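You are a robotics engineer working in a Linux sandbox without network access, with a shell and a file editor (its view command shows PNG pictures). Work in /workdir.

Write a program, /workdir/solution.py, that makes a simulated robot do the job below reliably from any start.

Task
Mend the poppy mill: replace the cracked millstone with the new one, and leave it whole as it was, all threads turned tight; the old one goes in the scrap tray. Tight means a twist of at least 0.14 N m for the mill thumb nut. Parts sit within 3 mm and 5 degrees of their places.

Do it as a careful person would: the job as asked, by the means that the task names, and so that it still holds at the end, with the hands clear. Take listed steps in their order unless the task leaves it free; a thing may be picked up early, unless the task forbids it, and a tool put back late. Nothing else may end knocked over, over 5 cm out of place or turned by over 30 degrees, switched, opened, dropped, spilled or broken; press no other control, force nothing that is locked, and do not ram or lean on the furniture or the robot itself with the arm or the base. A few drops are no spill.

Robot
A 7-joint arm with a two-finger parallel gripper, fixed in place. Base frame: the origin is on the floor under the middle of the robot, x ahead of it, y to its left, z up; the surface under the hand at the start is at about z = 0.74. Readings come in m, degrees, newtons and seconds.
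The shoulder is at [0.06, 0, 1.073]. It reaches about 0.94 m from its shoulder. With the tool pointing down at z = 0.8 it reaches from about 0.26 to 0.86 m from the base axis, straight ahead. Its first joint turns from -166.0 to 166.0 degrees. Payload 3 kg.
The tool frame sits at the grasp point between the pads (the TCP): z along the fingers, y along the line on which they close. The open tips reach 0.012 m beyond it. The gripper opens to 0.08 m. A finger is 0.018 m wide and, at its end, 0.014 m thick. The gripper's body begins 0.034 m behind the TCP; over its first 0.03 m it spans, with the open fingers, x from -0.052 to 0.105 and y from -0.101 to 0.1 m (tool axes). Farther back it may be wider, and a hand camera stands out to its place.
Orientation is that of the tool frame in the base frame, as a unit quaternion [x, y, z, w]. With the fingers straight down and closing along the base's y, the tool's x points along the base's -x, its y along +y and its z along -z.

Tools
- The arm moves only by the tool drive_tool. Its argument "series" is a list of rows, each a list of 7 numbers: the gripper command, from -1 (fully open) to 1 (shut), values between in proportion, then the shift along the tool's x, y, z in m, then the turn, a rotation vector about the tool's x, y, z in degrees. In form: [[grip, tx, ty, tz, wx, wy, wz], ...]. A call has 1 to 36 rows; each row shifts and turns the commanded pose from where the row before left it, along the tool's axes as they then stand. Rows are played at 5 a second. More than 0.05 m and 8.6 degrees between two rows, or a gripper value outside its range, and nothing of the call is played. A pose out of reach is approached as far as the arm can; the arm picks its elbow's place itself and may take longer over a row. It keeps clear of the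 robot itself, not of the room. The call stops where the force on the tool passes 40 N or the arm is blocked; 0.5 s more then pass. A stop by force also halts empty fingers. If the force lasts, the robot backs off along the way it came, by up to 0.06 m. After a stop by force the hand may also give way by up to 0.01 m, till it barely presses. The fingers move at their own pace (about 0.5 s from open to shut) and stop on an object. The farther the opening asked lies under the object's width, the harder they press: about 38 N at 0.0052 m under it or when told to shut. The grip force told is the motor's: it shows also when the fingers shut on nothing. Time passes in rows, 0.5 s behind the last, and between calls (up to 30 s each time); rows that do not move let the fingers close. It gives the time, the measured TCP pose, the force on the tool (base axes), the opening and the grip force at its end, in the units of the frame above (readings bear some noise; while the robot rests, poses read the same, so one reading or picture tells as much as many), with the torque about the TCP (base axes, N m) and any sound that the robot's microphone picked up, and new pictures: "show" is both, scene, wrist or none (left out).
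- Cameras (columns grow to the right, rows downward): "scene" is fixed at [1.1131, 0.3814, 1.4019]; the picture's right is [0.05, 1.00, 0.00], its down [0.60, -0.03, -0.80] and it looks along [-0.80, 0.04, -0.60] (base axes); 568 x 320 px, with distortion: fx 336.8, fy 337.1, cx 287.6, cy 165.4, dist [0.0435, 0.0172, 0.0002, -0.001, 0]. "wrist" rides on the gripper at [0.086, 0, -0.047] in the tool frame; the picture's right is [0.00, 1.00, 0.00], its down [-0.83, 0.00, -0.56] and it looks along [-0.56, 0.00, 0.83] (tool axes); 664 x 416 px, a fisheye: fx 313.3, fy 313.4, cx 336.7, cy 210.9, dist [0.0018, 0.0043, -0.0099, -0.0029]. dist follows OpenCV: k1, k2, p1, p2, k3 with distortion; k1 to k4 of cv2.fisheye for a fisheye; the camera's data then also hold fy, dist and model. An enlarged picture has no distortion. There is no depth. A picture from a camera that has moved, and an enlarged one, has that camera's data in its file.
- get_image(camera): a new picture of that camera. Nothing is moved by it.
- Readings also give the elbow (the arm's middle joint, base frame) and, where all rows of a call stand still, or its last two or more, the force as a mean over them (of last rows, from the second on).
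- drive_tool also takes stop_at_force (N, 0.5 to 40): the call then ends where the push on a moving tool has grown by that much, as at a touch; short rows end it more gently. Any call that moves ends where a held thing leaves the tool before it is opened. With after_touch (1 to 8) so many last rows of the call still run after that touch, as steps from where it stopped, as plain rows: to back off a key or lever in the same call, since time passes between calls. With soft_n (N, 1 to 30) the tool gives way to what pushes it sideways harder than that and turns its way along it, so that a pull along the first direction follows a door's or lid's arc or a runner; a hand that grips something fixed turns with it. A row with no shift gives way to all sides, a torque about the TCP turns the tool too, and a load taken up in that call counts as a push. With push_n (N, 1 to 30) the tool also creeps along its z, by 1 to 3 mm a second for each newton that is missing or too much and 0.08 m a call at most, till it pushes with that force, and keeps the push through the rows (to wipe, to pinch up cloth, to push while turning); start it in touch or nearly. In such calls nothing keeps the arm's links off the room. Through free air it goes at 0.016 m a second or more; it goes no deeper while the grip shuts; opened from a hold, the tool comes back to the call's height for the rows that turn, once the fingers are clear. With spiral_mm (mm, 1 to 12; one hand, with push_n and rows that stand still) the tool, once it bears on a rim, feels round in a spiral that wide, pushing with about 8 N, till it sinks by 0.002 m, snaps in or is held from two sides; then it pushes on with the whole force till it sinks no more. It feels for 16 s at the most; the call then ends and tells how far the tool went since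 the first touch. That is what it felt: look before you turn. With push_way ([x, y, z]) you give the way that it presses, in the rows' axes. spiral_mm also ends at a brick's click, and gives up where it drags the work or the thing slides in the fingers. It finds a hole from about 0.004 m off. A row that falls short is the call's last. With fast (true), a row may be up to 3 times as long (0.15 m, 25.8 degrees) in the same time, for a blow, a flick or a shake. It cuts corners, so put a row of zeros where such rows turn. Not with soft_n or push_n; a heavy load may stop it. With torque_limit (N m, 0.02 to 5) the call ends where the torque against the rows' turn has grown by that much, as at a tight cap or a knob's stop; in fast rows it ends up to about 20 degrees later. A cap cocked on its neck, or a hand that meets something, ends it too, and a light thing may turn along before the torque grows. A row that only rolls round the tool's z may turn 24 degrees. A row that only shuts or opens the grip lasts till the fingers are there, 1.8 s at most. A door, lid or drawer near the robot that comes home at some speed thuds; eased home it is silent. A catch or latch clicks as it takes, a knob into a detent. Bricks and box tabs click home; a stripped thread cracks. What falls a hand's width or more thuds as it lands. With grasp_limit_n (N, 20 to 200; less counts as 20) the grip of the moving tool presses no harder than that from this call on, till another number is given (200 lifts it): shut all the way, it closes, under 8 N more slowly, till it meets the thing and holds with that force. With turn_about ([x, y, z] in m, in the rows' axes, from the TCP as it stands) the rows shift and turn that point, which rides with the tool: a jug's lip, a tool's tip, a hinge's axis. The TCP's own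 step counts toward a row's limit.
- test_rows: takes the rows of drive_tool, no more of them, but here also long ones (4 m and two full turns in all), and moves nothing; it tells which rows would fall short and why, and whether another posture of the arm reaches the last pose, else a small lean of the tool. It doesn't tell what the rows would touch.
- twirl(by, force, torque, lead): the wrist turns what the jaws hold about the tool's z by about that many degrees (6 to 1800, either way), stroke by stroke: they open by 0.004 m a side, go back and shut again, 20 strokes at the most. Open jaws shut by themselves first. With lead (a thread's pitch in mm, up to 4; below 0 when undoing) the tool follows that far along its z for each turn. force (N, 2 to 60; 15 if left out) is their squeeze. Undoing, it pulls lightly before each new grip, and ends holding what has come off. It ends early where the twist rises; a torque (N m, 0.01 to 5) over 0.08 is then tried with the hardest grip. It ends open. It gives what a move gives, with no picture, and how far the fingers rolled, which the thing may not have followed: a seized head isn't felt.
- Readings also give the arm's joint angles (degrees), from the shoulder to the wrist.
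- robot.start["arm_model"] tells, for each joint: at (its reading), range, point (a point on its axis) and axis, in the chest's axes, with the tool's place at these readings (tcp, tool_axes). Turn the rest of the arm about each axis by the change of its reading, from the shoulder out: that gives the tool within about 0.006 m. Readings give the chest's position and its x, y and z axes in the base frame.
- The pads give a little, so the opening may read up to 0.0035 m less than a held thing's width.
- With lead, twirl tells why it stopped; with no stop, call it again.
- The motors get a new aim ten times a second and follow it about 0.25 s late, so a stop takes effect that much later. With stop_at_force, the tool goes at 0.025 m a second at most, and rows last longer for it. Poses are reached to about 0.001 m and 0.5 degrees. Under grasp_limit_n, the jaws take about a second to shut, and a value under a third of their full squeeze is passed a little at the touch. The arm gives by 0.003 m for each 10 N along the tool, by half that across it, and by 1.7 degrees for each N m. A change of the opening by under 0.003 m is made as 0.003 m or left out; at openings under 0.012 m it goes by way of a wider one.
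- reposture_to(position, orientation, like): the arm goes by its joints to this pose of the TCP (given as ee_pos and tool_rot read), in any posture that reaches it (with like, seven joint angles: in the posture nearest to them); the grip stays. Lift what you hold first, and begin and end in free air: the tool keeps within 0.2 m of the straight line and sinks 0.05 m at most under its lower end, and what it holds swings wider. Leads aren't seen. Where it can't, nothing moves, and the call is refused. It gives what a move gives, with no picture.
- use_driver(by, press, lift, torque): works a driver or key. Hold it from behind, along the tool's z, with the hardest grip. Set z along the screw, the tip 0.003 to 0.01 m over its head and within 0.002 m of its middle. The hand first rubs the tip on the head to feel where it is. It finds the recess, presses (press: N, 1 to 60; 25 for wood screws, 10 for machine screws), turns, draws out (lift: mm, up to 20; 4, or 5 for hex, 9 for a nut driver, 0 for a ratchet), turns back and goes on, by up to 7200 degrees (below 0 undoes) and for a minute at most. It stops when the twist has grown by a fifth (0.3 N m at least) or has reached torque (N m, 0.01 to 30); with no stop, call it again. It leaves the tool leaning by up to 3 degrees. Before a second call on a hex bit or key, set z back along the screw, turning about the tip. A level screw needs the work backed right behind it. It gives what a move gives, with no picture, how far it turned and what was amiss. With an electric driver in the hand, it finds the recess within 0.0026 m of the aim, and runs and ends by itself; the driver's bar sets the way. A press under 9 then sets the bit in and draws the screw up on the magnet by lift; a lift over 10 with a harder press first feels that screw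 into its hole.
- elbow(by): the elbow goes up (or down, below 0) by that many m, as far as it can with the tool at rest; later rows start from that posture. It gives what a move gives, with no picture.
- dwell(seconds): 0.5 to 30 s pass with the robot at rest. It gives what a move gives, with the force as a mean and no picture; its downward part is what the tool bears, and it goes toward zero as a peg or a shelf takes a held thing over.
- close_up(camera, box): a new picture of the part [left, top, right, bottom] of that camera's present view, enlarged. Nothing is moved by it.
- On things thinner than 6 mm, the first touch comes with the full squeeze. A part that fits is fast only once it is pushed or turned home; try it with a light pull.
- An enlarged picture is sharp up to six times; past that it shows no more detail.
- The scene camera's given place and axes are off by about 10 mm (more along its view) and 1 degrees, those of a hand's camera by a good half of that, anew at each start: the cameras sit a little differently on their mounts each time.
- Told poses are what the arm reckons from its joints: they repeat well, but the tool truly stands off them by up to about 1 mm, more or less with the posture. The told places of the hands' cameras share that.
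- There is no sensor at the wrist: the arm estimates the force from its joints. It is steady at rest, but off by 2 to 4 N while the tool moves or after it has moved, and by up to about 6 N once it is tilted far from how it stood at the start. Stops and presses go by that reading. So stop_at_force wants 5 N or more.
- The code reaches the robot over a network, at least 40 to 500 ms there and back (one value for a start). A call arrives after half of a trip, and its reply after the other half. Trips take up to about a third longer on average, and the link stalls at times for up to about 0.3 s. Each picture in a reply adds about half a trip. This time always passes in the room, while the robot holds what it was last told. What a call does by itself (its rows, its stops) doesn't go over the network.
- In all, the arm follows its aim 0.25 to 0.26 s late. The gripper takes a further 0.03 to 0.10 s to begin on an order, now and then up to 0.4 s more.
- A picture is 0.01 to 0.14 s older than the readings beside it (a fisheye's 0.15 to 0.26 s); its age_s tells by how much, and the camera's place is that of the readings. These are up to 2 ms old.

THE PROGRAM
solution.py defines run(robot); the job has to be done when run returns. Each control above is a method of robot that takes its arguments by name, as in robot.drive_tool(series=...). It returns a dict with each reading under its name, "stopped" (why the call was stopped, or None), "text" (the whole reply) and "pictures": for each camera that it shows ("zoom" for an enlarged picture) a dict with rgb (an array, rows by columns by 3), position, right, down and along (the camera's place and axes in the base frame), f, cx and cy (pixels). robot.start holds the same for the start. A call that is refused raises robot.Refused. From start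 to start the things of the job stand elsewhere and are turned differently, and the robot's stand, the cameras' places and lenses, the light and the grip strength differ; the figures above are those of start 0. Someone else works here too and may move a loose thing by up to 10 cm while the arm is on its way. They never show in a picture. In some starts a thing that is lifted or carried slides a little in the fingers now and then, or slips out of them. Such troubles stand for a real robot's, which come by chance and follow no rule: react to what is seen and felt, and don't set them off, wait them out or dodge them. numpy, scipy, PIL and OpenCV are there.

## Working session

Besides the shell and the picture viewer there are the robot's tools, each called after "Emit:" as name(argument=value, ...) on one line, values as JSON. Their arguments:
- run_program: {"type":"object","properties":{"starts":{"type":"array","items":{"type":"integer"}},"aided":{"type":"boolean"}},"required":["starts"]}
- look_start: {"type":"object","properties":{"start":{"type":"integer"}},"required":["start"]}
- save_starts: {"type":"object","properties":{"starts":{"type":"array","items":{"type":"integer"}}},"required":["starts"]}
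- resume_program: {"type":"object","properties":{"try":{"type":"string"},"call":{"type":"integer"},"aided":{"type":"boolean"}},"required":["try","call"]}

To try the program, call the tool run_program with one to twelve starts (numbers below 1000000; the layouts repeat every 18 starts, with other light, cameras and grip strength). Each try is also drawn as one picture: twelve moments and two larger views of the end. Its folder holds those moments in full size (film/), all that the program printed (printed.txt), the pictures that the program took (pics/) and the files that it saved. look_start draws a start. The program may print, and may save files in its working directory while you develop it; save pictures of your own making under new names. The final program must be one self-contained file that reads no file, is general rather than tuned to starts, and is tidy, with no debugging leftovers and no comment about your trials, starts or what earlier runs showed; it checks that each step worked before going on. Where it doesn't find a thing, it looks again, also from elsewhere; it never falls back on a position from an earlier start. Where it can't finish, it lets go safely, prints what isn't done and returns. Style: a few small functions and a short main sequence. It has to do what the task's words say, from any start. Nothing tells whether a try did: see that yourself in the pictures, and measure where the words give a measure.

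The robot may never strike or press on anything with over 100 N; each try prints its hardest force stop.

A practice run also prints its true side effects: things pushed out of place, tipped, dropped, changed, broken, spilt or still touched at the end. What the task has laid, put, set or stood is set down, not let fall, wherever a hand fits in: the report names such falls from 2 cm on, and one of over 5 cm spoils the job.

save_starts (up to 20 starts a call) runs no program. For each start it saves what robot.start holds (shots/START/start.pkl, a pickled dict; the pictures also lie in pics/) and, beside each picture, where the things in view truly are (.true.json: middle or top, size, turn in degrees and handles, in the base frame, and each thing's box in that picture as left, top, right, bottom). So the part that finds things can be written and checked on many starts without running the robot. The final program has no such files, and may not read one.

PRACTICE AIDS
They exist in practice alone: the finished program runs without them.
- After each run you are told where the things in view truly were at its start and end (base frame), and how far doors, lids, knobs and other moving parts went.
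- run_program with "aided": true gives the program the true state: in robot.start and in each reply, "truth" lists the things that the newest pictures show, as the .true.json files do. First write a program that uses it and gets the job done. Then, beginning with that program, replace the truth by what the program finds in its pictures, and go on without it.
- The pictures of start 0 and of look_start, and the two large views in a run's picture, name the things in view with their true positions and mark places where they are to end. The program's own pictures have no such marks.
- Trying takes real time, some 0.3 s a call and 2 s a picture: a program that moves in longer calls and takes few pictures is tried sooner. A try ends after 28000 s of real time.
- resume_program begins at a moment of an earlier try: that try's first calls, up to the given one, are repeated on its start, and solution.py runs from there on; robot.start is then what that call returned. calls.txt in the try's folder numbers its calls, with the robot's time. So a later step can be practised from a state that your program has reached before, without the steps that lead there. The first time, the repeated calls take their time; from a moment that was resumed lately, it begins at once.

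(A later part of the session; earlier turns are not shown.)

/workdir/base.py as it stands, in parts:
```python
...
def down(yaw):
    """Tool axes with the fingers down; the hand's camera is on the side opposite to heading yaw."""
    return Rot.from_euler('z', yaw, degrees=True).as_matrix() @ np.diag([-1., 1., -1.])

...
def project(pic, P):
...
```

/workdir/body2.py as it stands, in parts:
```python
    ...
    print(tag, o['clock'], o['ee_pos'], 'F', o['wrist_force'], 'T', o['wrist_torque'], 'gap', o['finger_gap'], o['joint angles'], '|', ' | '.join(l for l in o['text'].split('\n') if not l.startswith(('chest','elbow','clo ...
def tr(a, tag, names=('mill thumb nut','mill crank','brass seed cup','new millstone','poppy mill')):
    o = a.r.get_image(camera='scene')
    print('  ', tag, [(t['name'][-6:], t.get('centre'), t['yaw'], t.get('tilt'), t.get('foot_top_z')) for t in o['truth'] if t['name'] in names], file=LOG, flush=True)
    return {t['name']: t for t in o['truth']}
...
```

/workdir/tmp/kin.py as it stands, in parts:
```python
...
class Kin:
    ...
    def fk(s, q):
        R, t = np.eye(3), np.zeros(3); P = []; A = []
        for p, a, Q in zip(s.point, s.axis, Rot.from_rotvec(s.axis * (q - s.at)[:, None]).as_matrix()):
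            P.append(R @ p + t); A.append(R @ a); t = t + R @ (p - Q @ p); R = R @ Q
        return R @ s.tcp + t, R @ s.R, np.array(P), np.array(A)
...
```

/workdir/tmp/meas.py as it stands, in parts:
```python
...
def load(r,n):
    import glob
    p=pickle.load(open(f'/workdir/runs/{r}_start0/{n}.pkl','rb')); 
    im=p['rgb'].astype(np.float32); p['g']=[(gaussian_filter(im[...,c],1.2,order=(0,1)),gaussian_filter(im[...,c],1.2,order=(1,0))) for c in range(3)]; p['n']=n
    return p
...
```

View /workdir/tmp/a.png

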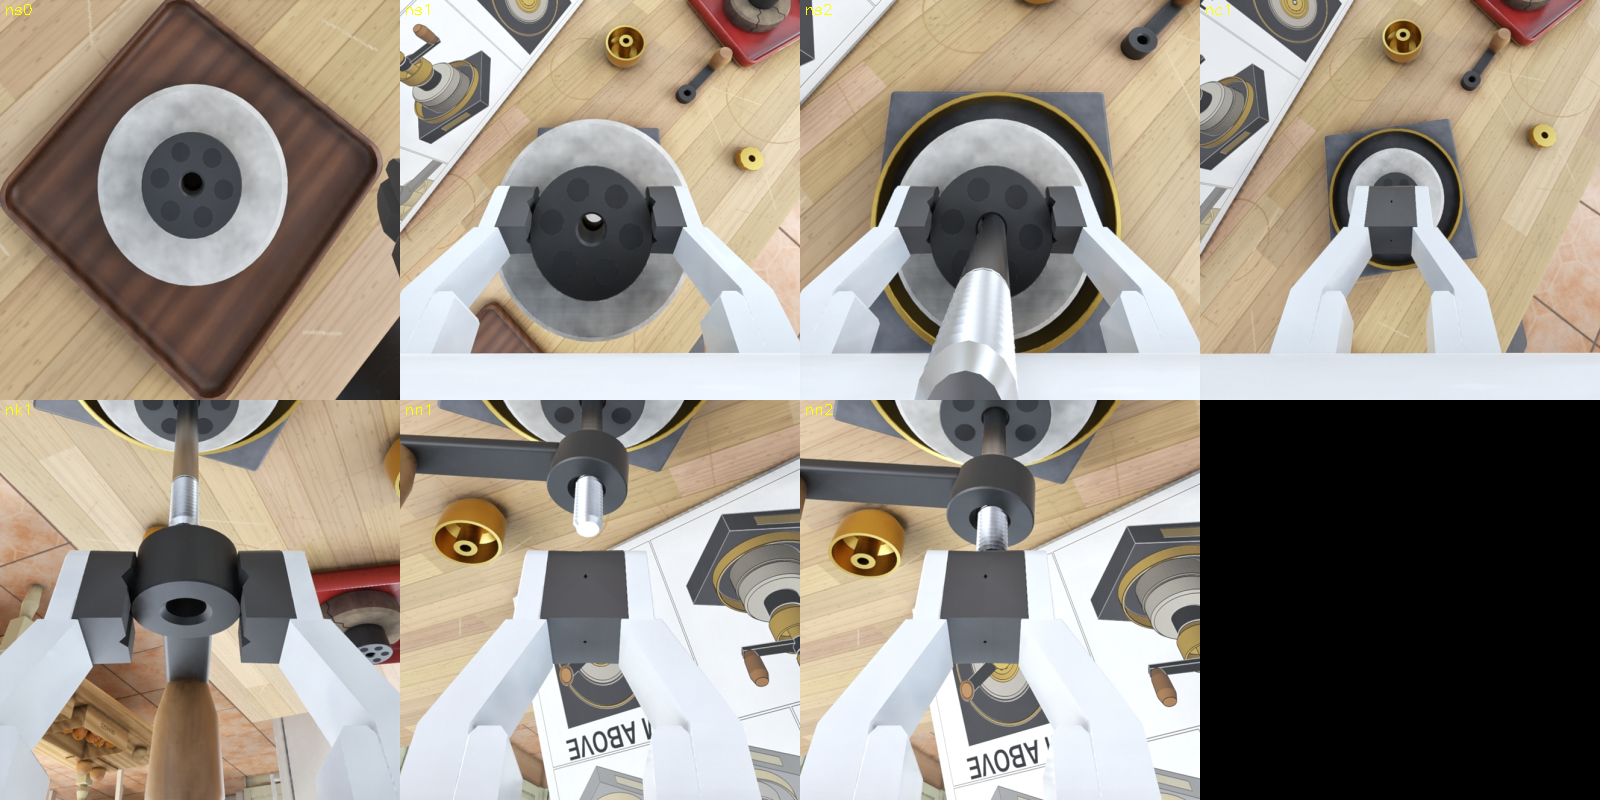

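```bash
cd /workdir
cd tmp && cat > t1.py <<'EOF'
from kin import *
S=pickle.load(open('/workdir/shots/0/start.pkl','rb')); K=Kin(S)
np.set_printoptions(precision=3,suppress=True)
print(S['arm_model'])
for i in range(18):
    s=pickle.load(open(f'/workdir/shots/{i}/start.pkl','rb')); print(i,s['chest position'],s['arm_model']['point'][1],s['ee_pos'],s['joint angles'])
tip=np.array([0.259,0.457,0.901])
for q in ([35.5, 43.2, 23.2, 108.1, -133.1, 31.5, -43.8],[35.6, 45.0, 32.8, 105.8, -101.7, 57.9, -48.8]):
    p,R,P,A=K.fk(np.radians(q)); d=tip-P[5]
    print(p,P[5],'along j6',d@A[5],'along j5',d@A[4],'third',d@np.cross(A[4],A[5]),'tool',R.T@(tip-p))
EOF
python t1.py
```

```text
{'at': [75.3, -9.74, 0.36, 122.97, 0.08, 66.8, 75.57], 'range': [[-164.0, 164.0], [-99.0, 99.0], [-164.0, 164.0], [6.0, 174.0], [-164.0, 164.0], [-33.0, 179.0], [-209.0, 119.0]], 'point': [[0.06, 0.0, 0.0], [0.06, 0.0, 0.0], [0.0464, -0.0517, 0.3114], [0.0666, 0.0271, 0.3254], [0.1621, 0.4004, 0.2497], [0.1621, 0.4004, 0.2497], [0.1839, 0.4856, 0.1427]], 'axis': [[0.0, 0.0, 1.0], [-0.9673, 0.2538, 0.0], [-0.0429, -0.1636, 0.9856], [-0.9688, 0.2478, -0.0011], [0.2281, 0.8901, -0.3945], [-0.9687, 0.2483, 0.0002], [-0.0003, -0.0005, -1.0]], 'slides': [False, False, False, False, False, False, False], 'tcp': [0.1839, 0.4856, 0.0427], 'tool_axes': [[-1.0, -0.0009, 0.0003], [-0.0009, 1.0, -0.0005], [-0.0003, -0.0005, -1.0]]}
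0 [-0.0, -0.0, 1.0731] [0.06, 0.0, 0.0] [0.1838, 0.4856, 1.1157] [75.3, -9.7, 0.4, 123.0, 0.1, 66.8, 75.6]
1 [-0.0, 0.0001, 1.073] [0.06, 0.0, 0.0] [0.1795, 0.3513, 1.0823] [70.9, -32.1, 0.3, 148.2, 0.2, 63.9, 71.0]
2 [-0.0, 0.0002, 1.0727] [0.06, 0.0, 0.0] [0.3728, 0.2899, 1.113] [41.7, -22.9, 1.0, 136.2, 0.4, 66.7, 42.5]
3 [0.0002, -0.0001, 1.0731] [0.06, 0.0, 0.0] [0.3125, 0.3625, 1.1142] [57.3, -20.1, -2.0, 133.6, -0.8, 66.6, 55.8]
4 [-0.0002, 0.0001, 1.073] [0.06, 0.0, 0.0] [0.3731, 0.3099, 1.0584] [44.7, -17.6, 0.0, 139.6, 0.1, 58.0, 44.6]
5 [-0.0, 0.0001, 1.073] [0.06, 0.0, 0.0] [0.4095, 0.0575, 1.091] [9.1, -35.9, 0.2, 149.7, 0.1, 66.2, 9.2]
6 [0.0, -0.0001, 1.0731] [0.06, 0.0, 0.0] [-0.05, 0.4545, 1.1429] [63.7, -20.5, 35.4, 125.4, 12.3, 71.9, 93.4]
7 [0.0, -0.0003, 1.0731] [0.06, 0.0, 0.0] [0.458, 0.0456, 1.06] [5.5, -25.1, 1.0, 146.1, 0.4, 58.9, 6.1]
8 [0.0, -0.0001, 1.0731] [0.06, 0.0, 0.0] [0.3849, 0.2952, 1.0689] [41.7, -18.5, 0.5, 138.8, 0.2, 59.7, 42.0]
9 [-0.0001, 0.0, 1.0731] [0.06, 0.0, 0.0] [0.2078, 0.4913, 1.0882] [72.1, -6.6, 1.1, 123.7, 0.1, 62.9, 73.1]
10 [-0.0001, 0.0002, 1.0731] [0.06, 0.0, 0.0] [0.33, -0.1865, 1.1629] [-14.9, -44.2, -14.8, 143.2, -10.4, 80.3, -23.9]
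11 [0.0001, 0.0001, 1.073] [0.06, 0.0, 0.0] [0.462, 0.3029, 1.1403] [36.7, -10.1, 0.3, 119.7, 0.1, 70.4, 36.9]
12 [0.0, -0.0, 1.073] [0.06, 0.0, 0.0] [0.1334, 0.4754, 1.0824] [77.1, -11.9, 4.0, 130.2, 0.9, 61.6, 80.5]
13 [0.0002, -0.0001, 1.073] [0.06, 0.0, 0.0] [0.4689, 0.2872, 1.1214] [35.0, -10.2, 0.1, 122.6, 0.0, 67.6, 35.1]
14 [0.0001, -0.0, 1.0729] [0.06, 0.0, 0.0] [0.393, 0.338, 1.066] [45.3, -12.1, 0.1, 133.0, 0.0, 59.1, 45.4]
15 [0.0001, -0.0, 1.0729] [0.06, 0.0, 0.0] [0.2672, 0.4923, 1.1441] [66.4, -4.9, 0.8, 113.4, 0.1, 71.4, 67.2]
16 [0.0001, -0.0, 1.0729] [0.06, 0.0, 0.0] [0.0642, 0.5444, 1.1368] [82.4, -2.8, 7.0, 112.1, 0.3, 70.8, 89.4]
17 [0.0, -0.0001, 1.073] [0.06, 0.0, 0.0] [-0.0777, 0.4787, 1.1055] [52.1, -15.9, 50.0, 124.3, 13.2, 66.6, 95.8]
[0.424 0.567 0.797] [0.363 0.445 0.976] along j6 0.02429663247140559 along j5 0.05501500201372443 third 0.11392549381580384 tool [-0.044 -0.009 -0.22 ]
[0.424 0.57  0.821] [0.307 0.493 0.997] along j6 0.10107749628440124 along j5 0.04985261477086303 third 0.005761479531968387 tool [-0.048  0.099 -0.185]
```

```bash
cd /workdir/tmp && cat > t2.py <<'EOF'
import sys; sys.path.insert(0,'/workdir')
from base import *
import pickle
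ims=[]
for i in range(12):
    D=pickle.load(open(f'/workdir/runs/007_start{i}/data.pkl','rb'))
    T={t['name']:t for n in ('o0','o1','o2','o3') for t in D[n]['truth']}
    m=np.array(T['poppy mill']['centre']); b=np.arctan2(m[1],m[0]-.06); c,s=np.cos(b),np.sin(b)
    U,V=np.meshgrid(np.arange(0.7,-0.7,-0.003),np.arange(1.1,-0.05,-0.003))
    P=np.stack([.06+V*c-U*s,V*s+U*c,0.74+0*U],-1).reshape(-1,3)
    st=[]
    for n in ('o1','o2','o3'):
        u=project(D[n],P).astype(np.float32).reshape(*U.shape,2); im=cv2.remap(D[n]['rgb'][:,:,::-1],u[...,0],u[...,1],cv2.INTER_LINEAR).astype(np.float32)
        im[(u[...,0]<0)|(u[...,0]>663)|(u[...,1]<0)|(u[...,1]>300)]=np.nan; st.append(im)
    im=np.nan_to_num(np.nanmedian(st,0)).astype(np.uint8)
    for r in (0.3,0.5,0.7,0.9): cv2.circle(im,(int(.7/.003),int(1.1/.003)),int(r/.003),(255,0,0),1)
    cv2.putText(im,str(i),(5,25),0,0.8,(0,255,255),2); ims.append(im)
cv2.imwrite('a.png',np.vstack([np.hstack(ims[i:i+4]) for i in (0,4,8)]))
EOF
python t2.py 2>/dev/null
```

```text
(no output)
```

View /workdir/tmp/a.png

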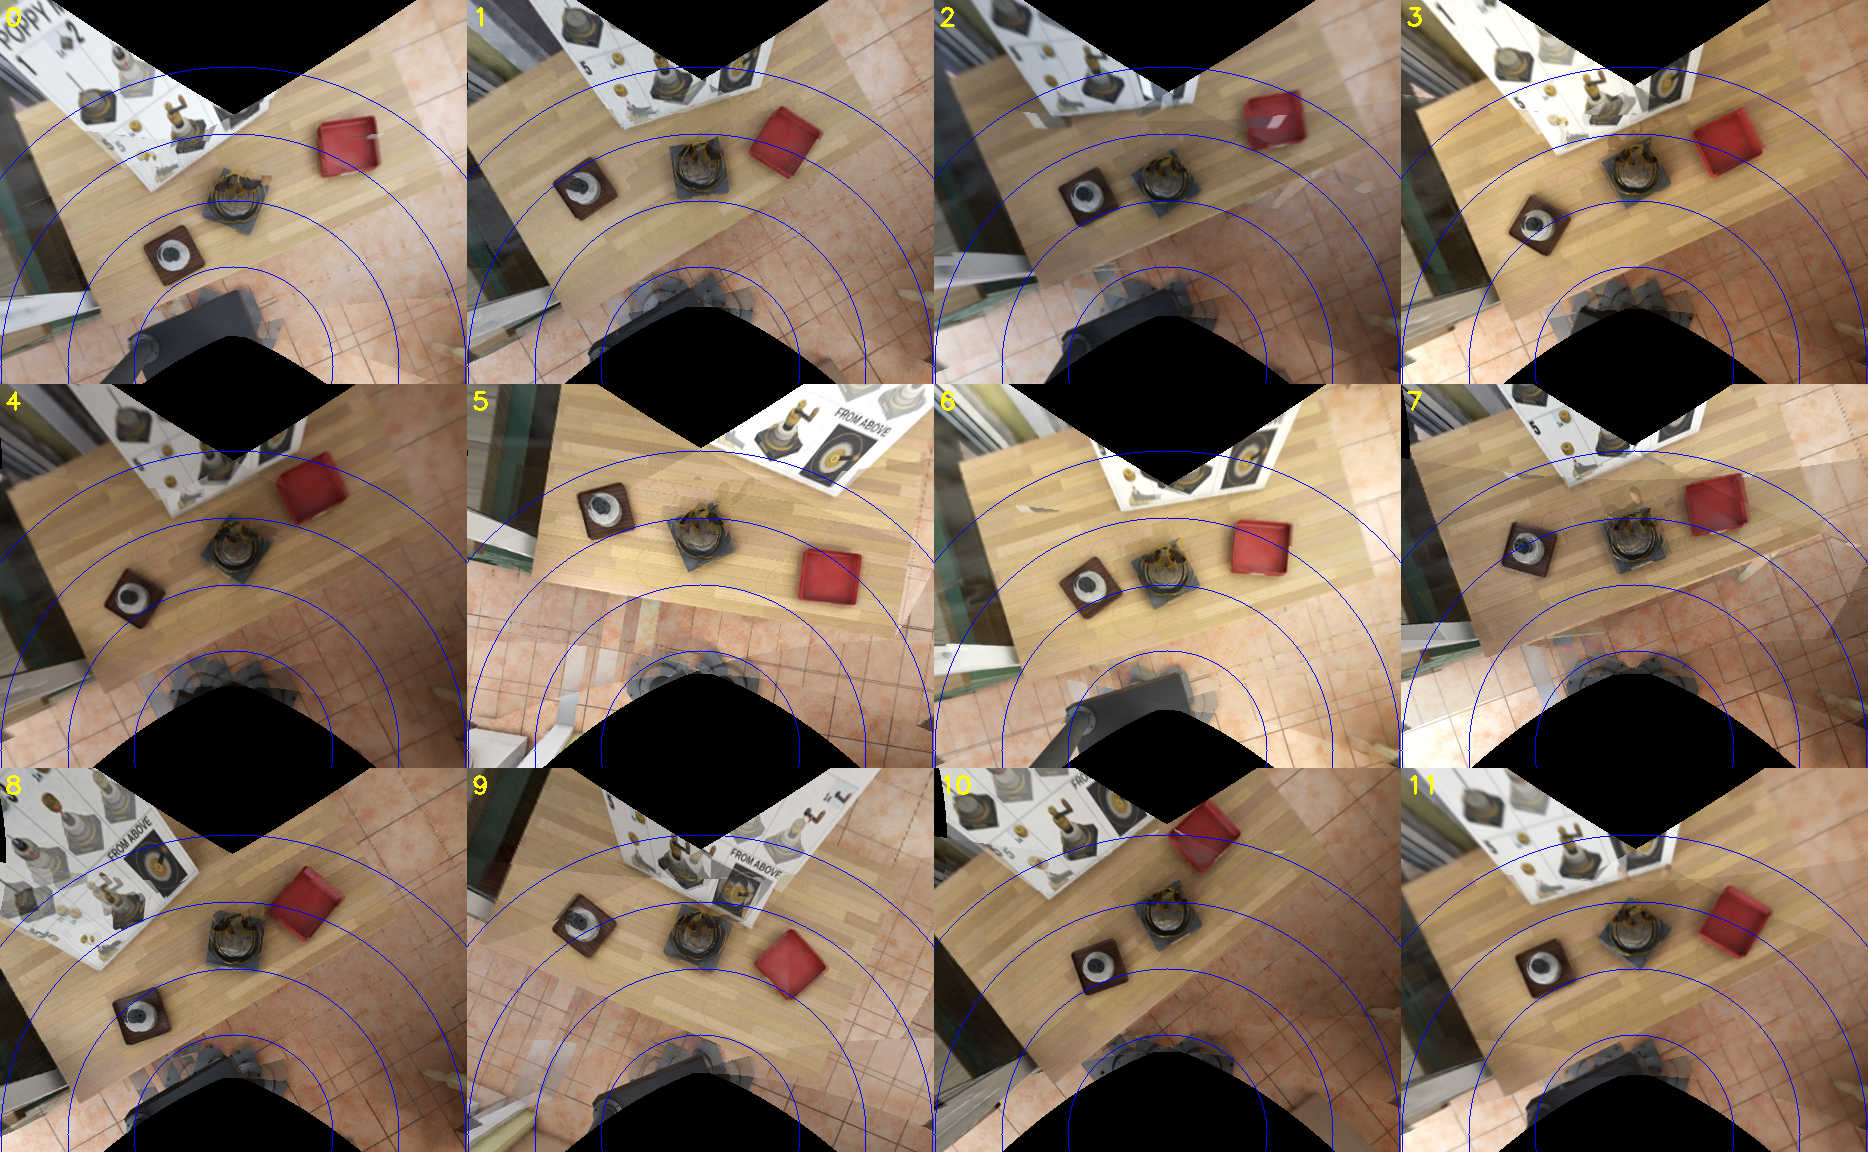

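```bash
mkdir -p /workdir/src && cd /workdir/src && cat > a_head.py <<'EOF'
"""Mends the poppy mill: takes it apart, swaps the millstone and puts it together again.

Lengths are in metres and angles in degrees. A tool pose is (x, y, z, heading, lean): the hand's
camera faces the heading, and the fingers lean that way from straight down.
"""
from collections import namedtuple

import cv2
import numpy as np
from scipy import ndimage, optimize, signal
from scipy.spatial.transform import Rotation

TABLE = 0.74
UP = np.array([0.0, 0.0, 1.0])

# rings: the round edges seen from above, as (radius, height over the part's foot).
# seat: the foot's height over the table when the part is on the mill.
# width, hold, lean: the opening that grips it, the height of the grip and the lean of the hand.
# The tall parts are gripped aslant, so that the spindle passes between palm and camera.
Part = namedtuple('Part', 'name rings radius height seat width hold lean', defaults=(0, 0, 0, 0))
BASE = Part('mill', ((0.0688, 0.044), (0.0658, 0.044), (0.003, 0.1612)), 0.106, 0.1612)
STONE_RINGS = ((0.0438, 0.0195), (0.0208, 0.042), (0.0048, 0.042))
OLD_STONE = Part('cracked millstone', STONE_RINGS, 0.044, 0.042, 0.054, 0.0412, 0.039, 50)
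NEW_STONE = OLD_STONE._replace(name='new millstone')
CUP = Part('seed cup', ((0.0268, 0.030), (0.0241, 0.030), (0.009, 0.034), (0.0045, 0.034), (0.019, 0.003)),
           0.027, 0.034, 0.096, 0.0528, 0.029, 50)
CRANK = Part('crank', ((0.012, 0.014), (0.0058, 0.014)), 0.012, 0.040, 0.130, 0.0234, 0.0155, 0)
NUT = Part('thumb nut', ((0.0139, 0.016), (0.0043, 0.016)), 0.015, 0.016, 0.145, 0.0288, 0.0145, 0)
KNOB_REACH, KNOB_RING, CRANK_ARM = 0.063, (0.0078, 0.040), (0.006, 0.005)
SCRAP_SIDE, TRAY_FLOOR, SCRAP_RIM = 0.155, 0.004, 0.022


class Trouble(Exception):
    """A step did not work out."""


def level(angle):
    """The level unit vector(s) of a heading."""
    a = np.radians(angle)
    return np.stack([np.cos(a), np.sin(a), 0 * a], -1)


def apart(a, b):
    return np.linalg.norm(np.asarray(a)[..., :2] - np.asarray(b)[..., :2], axis=-1)

EOF
cat > b_vision.py <<'EOF'

# ---------------------------------------------------------------- seeing

class View:
    """A picture of the hand's camera, with the tool's axes at that moment."""

    def __init__(self, picture, tool, mount):
        self.picture, self.tool, self.mount = picture, tool, mount
        self.image = np.log(picture['rgb'].astype(np.float32) + 25)
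        smooth = cv2.GaussianBlur(self.image, (0, 0), 1.1)
        self.slopes = np.dstack([cv2.Sobel(smooth, -1, *d) / 8 for d in ((1, 0), (0, 1))])
        self.grain = max(float(np.median(np.linalg.norm(self.slopes, axis=2))), 0.002)

    def camera(self, mount=None):
        """The camera's place and axes, corrected by how it sits on its mount (tool axes)."""
        mount = self.mount if mount is None else mount
        axes = np.stack([self.picture[k] for k in ('right', 'down', 'along')], 1)
        return (self.picture['position'] + self.tool @ mount[:3],
                Rotation.from_rotvec(self.tool @ mount[3:]).as_matrix() @ axes)

    def pixels(self, points, mount=None):
        place, axes = self.camera(mount)
        ray, p = (points - place) @ axes, self.picture
        if p.get('model') == 'fisheye':
            off = np.hypot(ray[..., 0], ray[..., 1]) + 1e-12
            angle = np.minimum(np.arctan2(off, ray[..., 2]), 1.35)
            scale = angle * np.polyval([*p['dist'][::-1], 1], angle ** 2) / off
        else:
            scale = 1 / np.maximum(ray[..., 2], 1e-6)
        return ray[..., :2] * scale[..., None] * [p['f'], p.get('fy', p['f'])] + [p['cx'], p['cy']]

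    def pixel_size(self, point):
        return np.linalg.norm(point - self.camera()[0]) / self.picture['f']

    def sample(self, layers, pixels):
        u = pixels.astype(np.float32)
        return cv2.remap(layers, u[..., 0], u[..., 1], cv2.INTER_LINEAR, borderValue=(np.nan,) * 4)

    def flat(self, grid):
        """The picture as it would lie on a level grid of points; NaN outside the picture."""
        return self.sample(self.image, self.pixels(grid))


def grid_round(centre, reach, cell):
    steps = np.arange(-int(reach / cell), int(reach / cell) + 1) * cell
    x, y = np.meshgrid(steps, steps)
    return centre + np.stack([x, y, 0 * x], -1)


def edge_field(view, grid, cell):
    """Each cell's edge direction as a complex number of twice the angle, near 1 at a clear edge."""
    size = view.pixel_size(grid.mean((0, 1)))
    source = cv2.GaussianBlur(view.image, (0, 0), max(0.5 * cell / size, 0.3))
    flat = cv2.GaussianBlur(view.sample(source, view.pixels(grid)), (0, 0), 0.8)
    slope = np.nan_to_num(cv2.Sobel(flat, -1, 1, 0) + 1j * cv2.Sobel(flat, -1, 0, 1)) / 8
    return (slope ** 2).sum(2) / ((abs(slope) ** 2).sum(2) + 0.03 ** 2)


def ring_map(views, rings, centre, reach, cell):
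    """A level grid round centre, and how well the rings show with their foot in each cell (0 to 1)."""
    total = 0
    for radius, height in rings:
        rim = int(radius / cell) + 3
        x, y = np.meshgrid(*[np.arange(-rim, rim + 1)] * 2)
        band = np.exp(-0.5 * (np.hypot(x, y) - radius / cell) ** 2)
        kernel = band * np.exp(-2j * np.arctan2(y, x)) / band.sum()
        grid = grid_round(centre + height * UP, (int(reach / cell) + rim + 0.5) * cell, cell)
        field = np.mean([edge_field(view, grid, cell) for view in views], 0)
        total = total + np.sqrt(radius) * signal.fftconvolve(field, kernel, 'valid').real
    return grid_round(centre, reach, cell), total / sum(np.sqrt(r) for r, _ in rings)


def peaks(grid, score, count):
    tops = np.argwhere(score == ndimage.maximum_filter(score, 9))
    return [grid[i, j] for i, j in sorted(tops.tolist(), key=lambda k: -score[k[0], k[1]])[:count]]


def outline(rings):
    """Points along the rings, and the direction of the edge at each."""
    points, ways = [], []
    for radius, height in rings:
        angles = np.linspace(0, 360, int(400 * np.sqrt(radius)), endpoint=False)
        points.append(radius * level(angles) + height * UP)
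        ways.append(level(angles + 90))
    return np.vstack(points), np.vstack(ways)


def edges_near(view, points, ways, width, mount=None):
    """For each model point: the clearest edge within width across it, its normal, and if there is one."""
    pixels = view.pixels(points, mount)
    along = view.pixels(points + 1e-4 * ways, mount) - pixels
    normal = along[:, ::-1] * [1, -1] / (np.linalg.norm(along, axis=1, keepdims=True) + 1e-12)
    steps = np.linspace(-1, 1, 41) * max(width / view.pixel_size(points.mean(0)), 2.5)
    probes = pixels[:, None] + normal[:, None] * steps[:, None]
    dx, dy = (np.nan_to_num(view.sample(np.ascontiguousarray(view.slopes[..., k:k + 3]), probes)) for k in (0, 3))
    nx, ny = normal[:, :1, None], normal[:, 1:, None]
    across, aslant = np.linalg.norm(dx * nx + dy * ny, axis=2), np.linalg.norm(dx * ny - dy * nx, axis=2)
    crest = (across > np.roll(across, 1, 1)) & (across >= np.roll(across, -1, 1)) & (across > 3 * aslant)
    crest[:, [0, -1]] = False
    best = (crest * across * np.exp(-1.5 * (steps / steps[-1]) ** 2)).argmax(1)
    rows = np.arange(len(points))
    return probes[rows, best], normal, crest[rows, best] & (across[rows, best] > 2.5 * view.grain)


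def fit_edges(views, model, guess, spread, widths=(0.0012, 0.0006, 0.0004)):
    """Moves the guess until the model's edges lie on those in the pictures.

    model(values) gives points, ways and a camera mount; spread is how far each value may be off.
    Returns the values and the share of the points that met an edge.
    """
    guess, spread = np.array(guess, float), np.array(spread, float)
    values, free = guess.copy(), spread > 0

    def misses(found):
        points, _, mount = model(values)
        return np.concatenate([((view.pixels(points[ok], mount) - at[ok]) * normal[ok]).sum(1)
                               for view, (at, normal, ok) in zip(views, found)])

    def residuals(shift, found):
        values[free] = guess[free] + shift * spread[free]
        miss = misses(found)
        return np.concatenate([miss / (1 + miss ** 2) ** 0.4, 2 * shift])

    for width in widths:
        points, ways, mount = model(values)
        found = [edges_near(view, points, ways, width, mount) for view in views]
        shift = optimize.least_squares(residuals, (values - guess)[free] / spread[free], args=(found,), max_nfev=15).x
        values[free] = guess[free] + shift * spread[free]
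    return values, np.sum(abs(misses(found)) < 1.5) / (len(points) * len(views))

EOF
cd ../tmp && cat > lib.py <<'EOF'
import sys, glob, pickle, time
exec(''.join(open(f).read() for f in sorted(glob.glob('/workdir/src/[a-y]_*.py'))))
np.set_printoptions(precision=2, suppress=True, linewidth=200)
def data(i): return pickle.load(open(f'/workdir/runs/007_start{i}/data.pkl','rb'))
def truths(D): return {t['name']:t for n in ('o0','o1','o2','o3') for t in D[n]['truth']}
def draw(view, points, mount=None, size=480):
    im = view.picture['rgb'][:,:,::-1].copy()
    for u in view.pixels(points, mount):
        if abs(u).max()<5000: cv2.circle(im,(int(u[0]*16),int(u[1]*16)),20,(0,0,255),-1,cv2.LINE_AA,4)
    c=np.zeros((size,size,3),np.uint8); s=size/max(im.shape[:2]); im=cv2.resize(im,None,fx=s,fy=s,interpolation=cv2.INTER_AREA); c[:im.shape[0],:im.shape[1]]=im[:size,:size]; return c
def sheet(ims, cols):
    ims=list(ims)
    while len(ims)%cols: ims.append(np.zeros_like(ims[0]))
    cv2.imwrite('/workdir/tmp/a.png',np.vstack([np.hstack(ims[i:i+cols]) for i in range(0,len(ims),cols)]))
EOF
cat > t3.py <<'EOF'
from lib import *
ims=[]
def stack_rings(parts): return [(r,h+p.seat) for p in parts for r,h in p.rings]
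for i in range(12):
    D=data(i); T=truths(D); m=np.array(T['poppy mill']['centre']); m[2]=TABLE; t0=time.time()
    z=np.zeros(6); v=View(D['o0'],D['o0']['R'],z)
    rings=[(0.0688,.044),(0.0658,.044),(0.0438,.0735),(0.0268,.126),(0.0139,.161)]
    g,s=ring_map([v],rings,np.array([*D['o0']['p'][:2],TABLE]),0.75,0.003)
    pk=peaks(g,s,3); sc=sorted(s[s==ndimage.maximum_filter(s,9)])[::-1][:3]
    out=[np.array([apart(p,m)*1000 for p in pk]),np.array(sc)]
    vs=[View(D[n],D[n]['R'],z) for n in ('o1','o2','o3')]
    n=np.array(T['new millstone']['centre'])
    g,s=ring_map(vs[2:],STONE_RINGS[:2],m+0.004*UP,0.6,0.003); pk=peaks(g,s,3); sc=sorted(s[s==ndimage.maximum_filter(s,9)])[::-1][:3]
    print(i,*out,'stone',np.array([apart(p,n)*1000 for p in pk]),np.array(sc),round(time.time()-t0,1))
    if i<4: ims+= [draw(View(D[f'c{k}'],D[f'c{k}']['R'],z), outline(rings)[0]+m, size=380) for k in range(5)]
sheet(ims,5)
EOF
python t3.py
```

```text
0 [ 10.56 231.12 215.8 ] [0.59 0.55 0.53] stone [ 10.05 463.23 479.63] [0.94 0.54 0.49] 0.6
1 [  0.45 322.28 223.43] [0.56 0.49 0.3 ] stone [  7.07 548.17 536.48] [0.83 0.52 0.51] 0.6
2 [ 10.64 217.83 323.1 ] [0.49 0.47 0.34] stone [ 16.49 393.91 376.78] [0.9  0.58 0.53] 0.6
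3 [319.52   9.76 301.92] [0.57 0.49 0.39] stone [  6.   524.31 537.61] [0.86 0.54 0.54] 0.6
4 [319.73   7.64 302.08] [0.58 0.51 0.43] stone [ 15.   494.82 265.8 ] [0.88 0.56 0.54] 0.5
5 [  5.26 253.34 503.31] [0.51 0.41 0.31] stone [  3.16 525.87 260.75] [0.8  0.49 0.44] 0.5
6 [  2.94 224.83 241.2 ] [0.59 0.52 0.34] stone [ 11.4  500.04 411.05] [0.87 0.48 0.45] 0.5
7 [ 12.62 281.89 306.66] [0.51 0.4  0.32] stone [ 18.36 442.14 563.32] [0.81 0.54 0.51] 0.5
8 [  1.2  325.07 320.25] [0.57 0.43 0.36] stone [  4.12 432.36 416.75] [0.83 0.55 0.54] 0.6
9 [ 13.53 313.39 312.69] [0.58 0.45 0.4 ] stone [ 13.34 429.2  432.04] [0.77 0.56 0.38] 0.6
10 [  7.74 235.49 218.81] [0.49 0.42 0.35] stone [  6.   477.76 513.56] [0.93 0.54 0.52] 0.5
11 [ 12.31 251.57 256.6 ] [0.51 0.49 0.42] stone [  4.47 454.37 439.96] [0.88 0.57 0.54] 0.6
```

View /workdir/tmp/a.png

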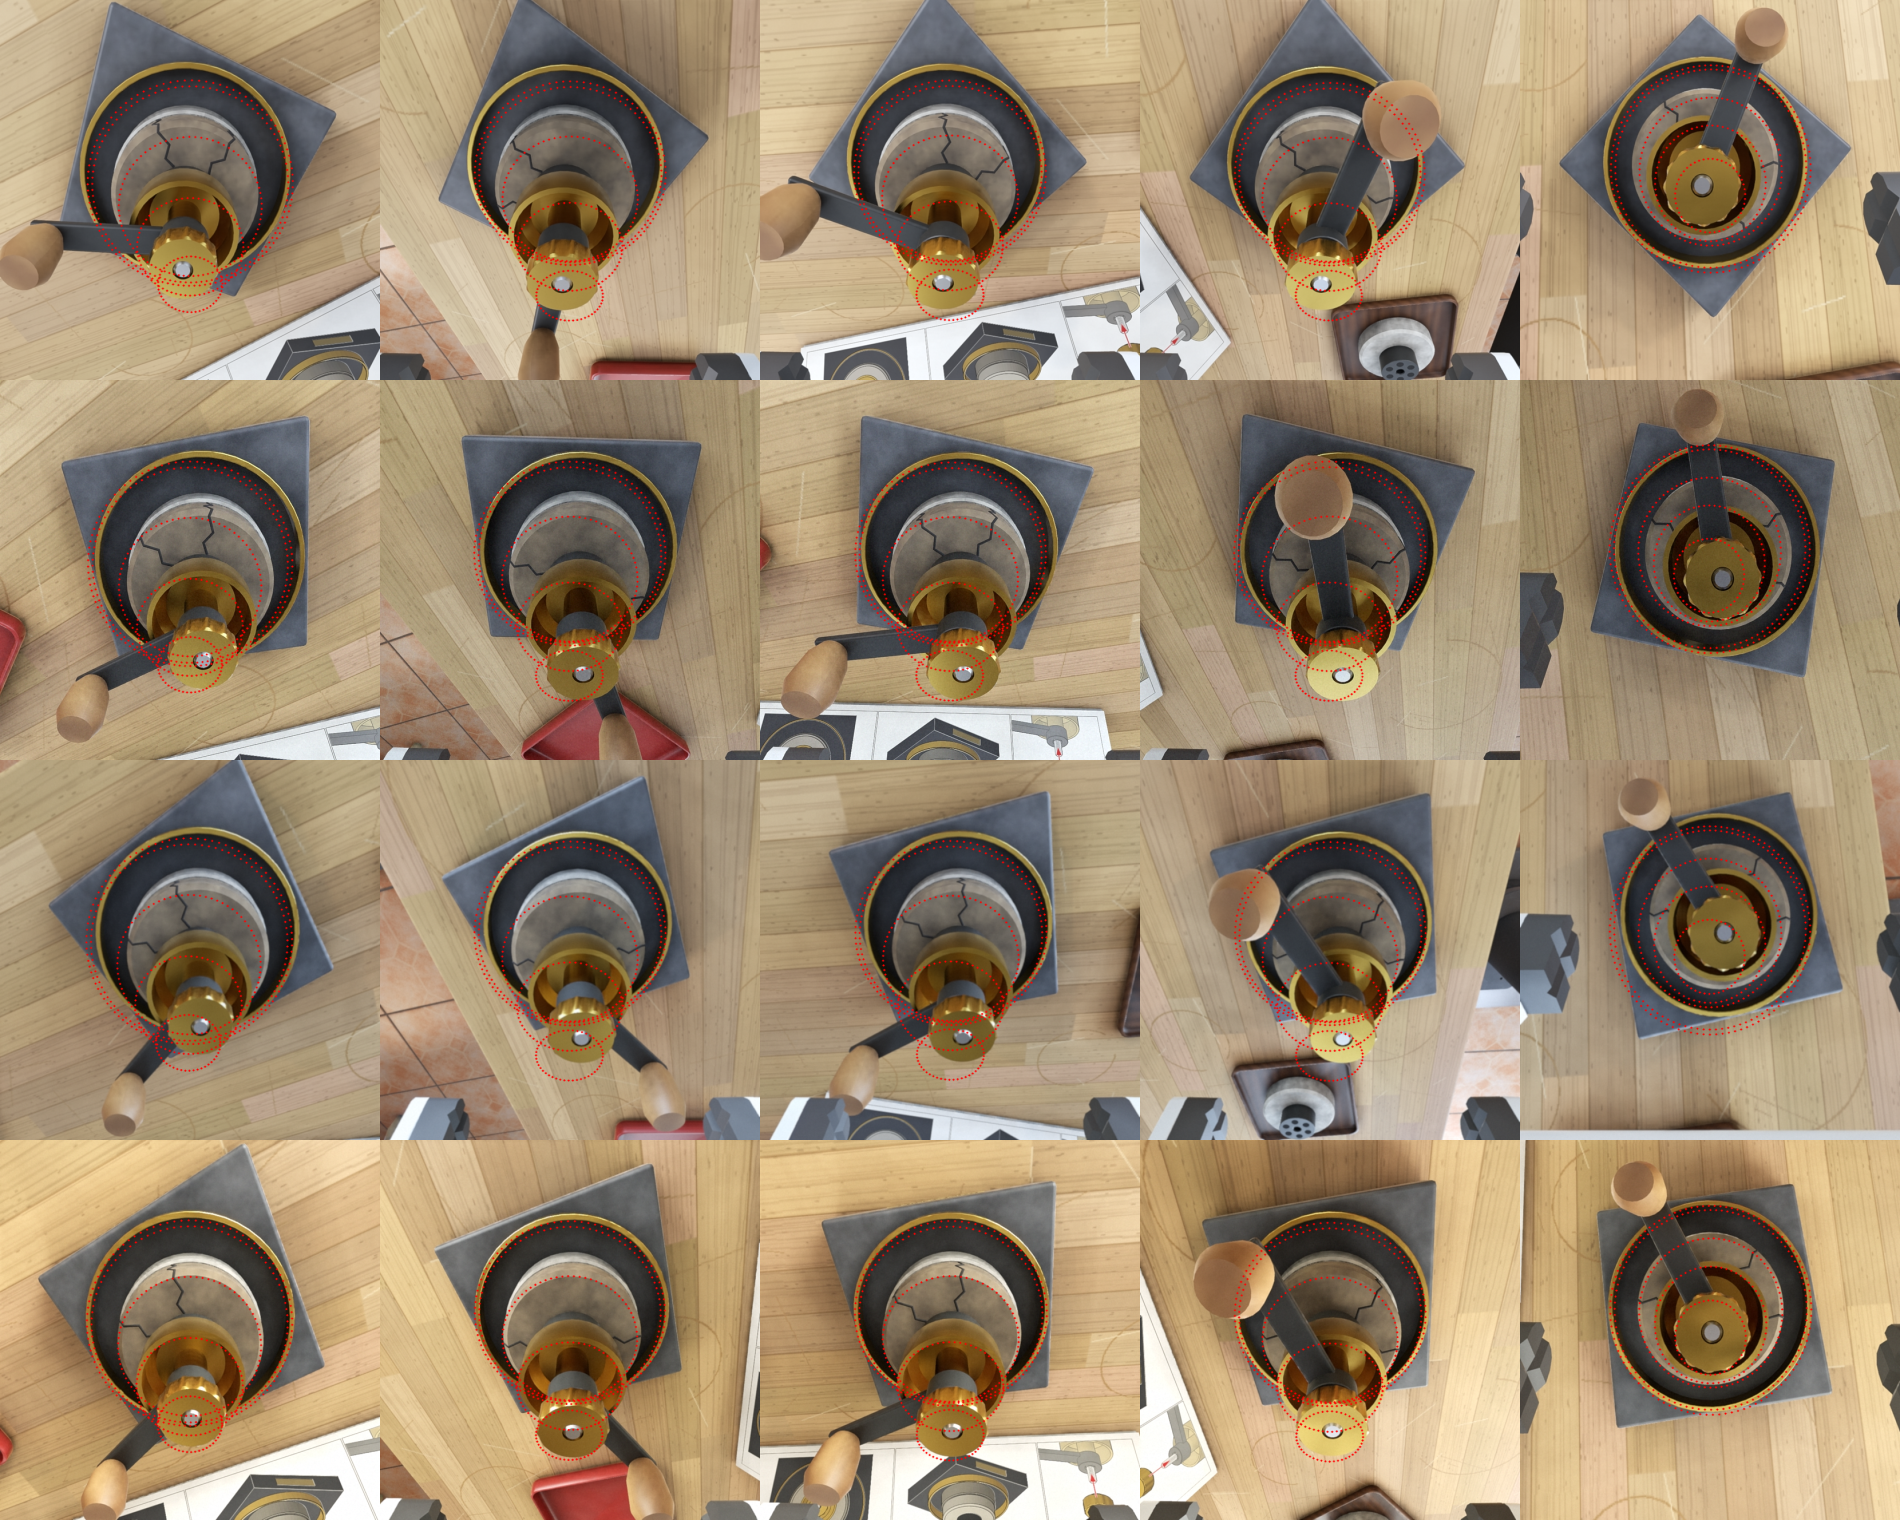

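```bash
cd /workdir/src && cat > c_locate.py <<'EOF'

def rings_of(stack):
    """The rings of the mill with these parts on it, less those that a wider part covers."""
    rings = list(BASE.rings)
    for part in stack:
        above = [other for other in stack if other.seat > part.seat]
        rings += [(r, part.seat + h) for r, h in part.rings
                  if all(r > other.radius + 0.002 for other in above) and (h > 0.01 or not above)]
    return rings


def locate(view, rings, centre, reach, rise):
    """Where an upright thing's foot is, within reach of centre and rise of its height, and how well it shows."""
    cell = max(1.5 * view.pixel_size(centre), reach / 80, 0.0005)
    count = int(rise / (3 * cell) + 0.5)
    maps = [ring_map([view], rings, centre + 3 * cell * k * UP, reach, cell) for k in range(-count, count + 1)]
    grid, score = max(maps, key=lambda pair: pair[1].max())
    points, ways = outline(rings)
    return fit_edges([view], lambda foot: (points + foot, ways, view.mount), peaks(grid, score, 1)[0],
                     [0.003, 0.003, min(rise, 0.003)])


def calibrate(views, rings, guess):
    """The mill's foot and the camera's error on its mount, from views of the mill from several sides."""
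    seen = [locate(view, rings, guess, 0.03, 0.02)[0] for view in views]
    terms = np.vstack([np.hstack([np.eye(3), -view.tool]) for view in views] + [[[0, 0, 1, 0, 0, 0]]])
    start = np.linalg.lstsq(terms, np.append(np.concatenate(seen), TABLE), rcond=None)[0]
    points, ways = outline(rings)
    values, share = fit_edges(views, lambda v: (points + v[:3], ways, v[3:]), [*start, 0, 0, 0],
                              [0.005] * 6 + [0.02] * 3, (0.003, 0.002, 0.0012, 0.0006, 0.0004))
    return values[:3], values[3:], share

EOF
cd ../tmp && cat > t4.py <<'EOF'
from lib import *
ims=[]; out={}
rings=rings_of([OLD_STONE,CUP,CRANK,NUT]); print(rings)
for i in range(12):
    D=data(i); T=truths(D); m=np.array(T['poppy mill']['centre']); m[2]=TABLE; t0=time.time()
    vs=[View(D[f'c{k}'],D[f'c{k}']['R'],np.zeros(6)) for k in range(5)]
    foot,mount,share=calibrate(vs,rings,m+[0.005,-0.004,0]); out[i]=(foot,mount)
    for v in vs: v.mount=mount
    each=[locate(v,rings,foot,0.01,0.001) for v in vs]
    print(i,(foot-m)*1000,mount[:3]*1000,np.degrees(mount[3:]),round(share,2),round(time.time()-t0,1),'|',*[f'{(e[0]-foot)*1000}{e[1]:.2f}' for e in each])
    if i in (0,2,7): ims+= [draw(v, outline(rings)[0]+foot, size=500) for v in vs[0:5:2]]
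sheet(ims,3); pickle.dump(out,open('mounts.pkl','wb'))
EOF
python t4.py
```

```text
[(0.0688, 0.044), (0.0658, 0.044), (0.003, 0.1612), (0.0438, 0.0735), (0.0268, 0.126), (0.0241, 0.126), (0.0139, 0.16099999999999998), (0.0043, 0.16099999999999998)]
0 [-0.08  0.03  0.22] [-8.09  2.57  2.13] [-0.13 -0.18 -0.13] 0.7 11.5 | [-0.04 -0.1   0.28]0.68 [ 0.08 -0.05  0.06]0.70 [-0.17  0.03 -0.28]0.63 [ 0.    0.16 -0.11]0.63 [-0.   -0.02 -0.02]0.89
1 [-0.11 -0.07 -0.44] [-5.11 -5.4   5.4 ] [ 0.28 -0.08 -0.32] 0.71 11.2 | [ 0.08 -0.04  0.3 ]0.70 [ 0.03  0.12 -0.13]0.68 [ 0.02 -0.1  -0.1 ]0.68 [-0.17 -0.03 -0.03]0.67 [0.02 0.01 0.09]0.89
2 [ 0.11 -0.16  0.77] [-2.99 -4.98 -7.24] [ 0.04 -0.45  0.3 ] 0.69 11.2 | [-0.09  0.01  0.28]0.72 [-0.19 -0.05  0.13]0.68 [0.14 0.02 0.02]0.67 [-0.   -0.03 -0.09]0.60 [-0.02 -0.04 -0.1 ]0.81
3 [ 0.67 -0.49 -0.05] [-4.38 -2.34  2.55] [-0.06 -0.17 -0.6 ] 0.7 10.9 | [-0.11 -0.05  0.16]0.70 [-0.07 -0.07  0.05]0.69 [ 0.07  0.27 -0.15]0.68 [ 0.1  -0.05 -0.07]0.61 [ 0.02 -0.01  0.1 ]0.85
4 [-0.05  0.41  0.14] [ 0.08 -3.25 -2.12] [-0.88 -0.1  -0.2 ] 0.65 11.1 | [-0.16  0.18  0.2 ]0.65 [-0.17  0.05  0.24]0.69 [0.2  0.01 0.05]0.60 [ 0.04 -0.02 -0.17]0.61 [-0.02 -0.03  0.06]0.83
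5 [-0.25  0.42  0.02] [-5.65 -1.39  5.72] [ 0.    0.36 -0.4 ] 0.73 10.9 | [0.01 0.04 0.06]0.73 [-0.12 -0.01 -0.13]0.72 [0.12 0.03 0.03]0.71 [-0.03 -0.09 -0.05]0.61 [ 0.   -0.03  0.12]0.88
6 [ 0.13 -0.12  0.23] [-5.17 -6.32 -0.85] [-0.39  0.1   0.82] 0.72 11.0 | [0.04 0.03 0.28]0.71 [-0.11 -0.07 -0.19]0.71 [0.06 0.08 0.11]0.69 [ 0.08 -0.11 -0.02]0.61 [-0.   -0.03 -0.02]0.88
7 [0.1  0.38 0.73] [-0.14 -1.99 -4.47] [-0.46 -0.71  0.15] 0.71 11.1 | [-0.08 -0.02  0.11]0.68 [ 0.03 -0.06 -0.03]0.68 [ 0.01  0.07 -0.03]0.69 [ 0.06  0.04 -0.07]0.61 [-0.01 -0.03  0.13]0.90
8 [-0.39  0.11  0.14] [-4.45 -1.14  6.52] [-0.31 -0.22 -0.44] 0.7 11.2 | [ 0.07 -0.03  0.29]0.65 [ 0.01 -0.01 -0.17]0.66 [-0.06 -0.01  0.  ]0.65 [ 0.01 -0.07  0.02]0.65 [0.02 0.03 0.15]0.87
9 [ 0.3  -0.6   0.41] [ -0.11 -10.19  -1.05] [ 0.17 -0.21  0.46] 0.69 11.2 | [ 0.13  0.04 -0.02]0.66 [ 0.    0.01 -0.01]0.69 [-0.11 -0.05 -0.01]0.63 [-0.03 -0.04 -0.07]0.62 [0.01 0.07 0.25]0.89
10 [-0.42  0.15  0.64] [ 3.9  -1.08 -8.77] [-0.    0.06 -0.05] 0.71 10.7 | [-0.    0.01  0.07]0.69 [-0.    0.01 -0.16]0.70 [ 0.05 -0.07  0.1 ]0.65 [-0.06 -0.04  0.06]0.63 [-0.01  0.01 -0.12]0.88
11 [ 0.48 -0.26  0.08] [ 0.32 -2.4   9.19] [-0.22  0.38  0.24] 0.68 11.1 | [ 0.03 -0.06  0.16]0.69 [0.02 0.04 0.08]0.63 [-0.08 -0.05 -0.06]0.67 [-0.11  0.04 -0.16]0.59 [0.02 0.01 0.16]0.80
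```

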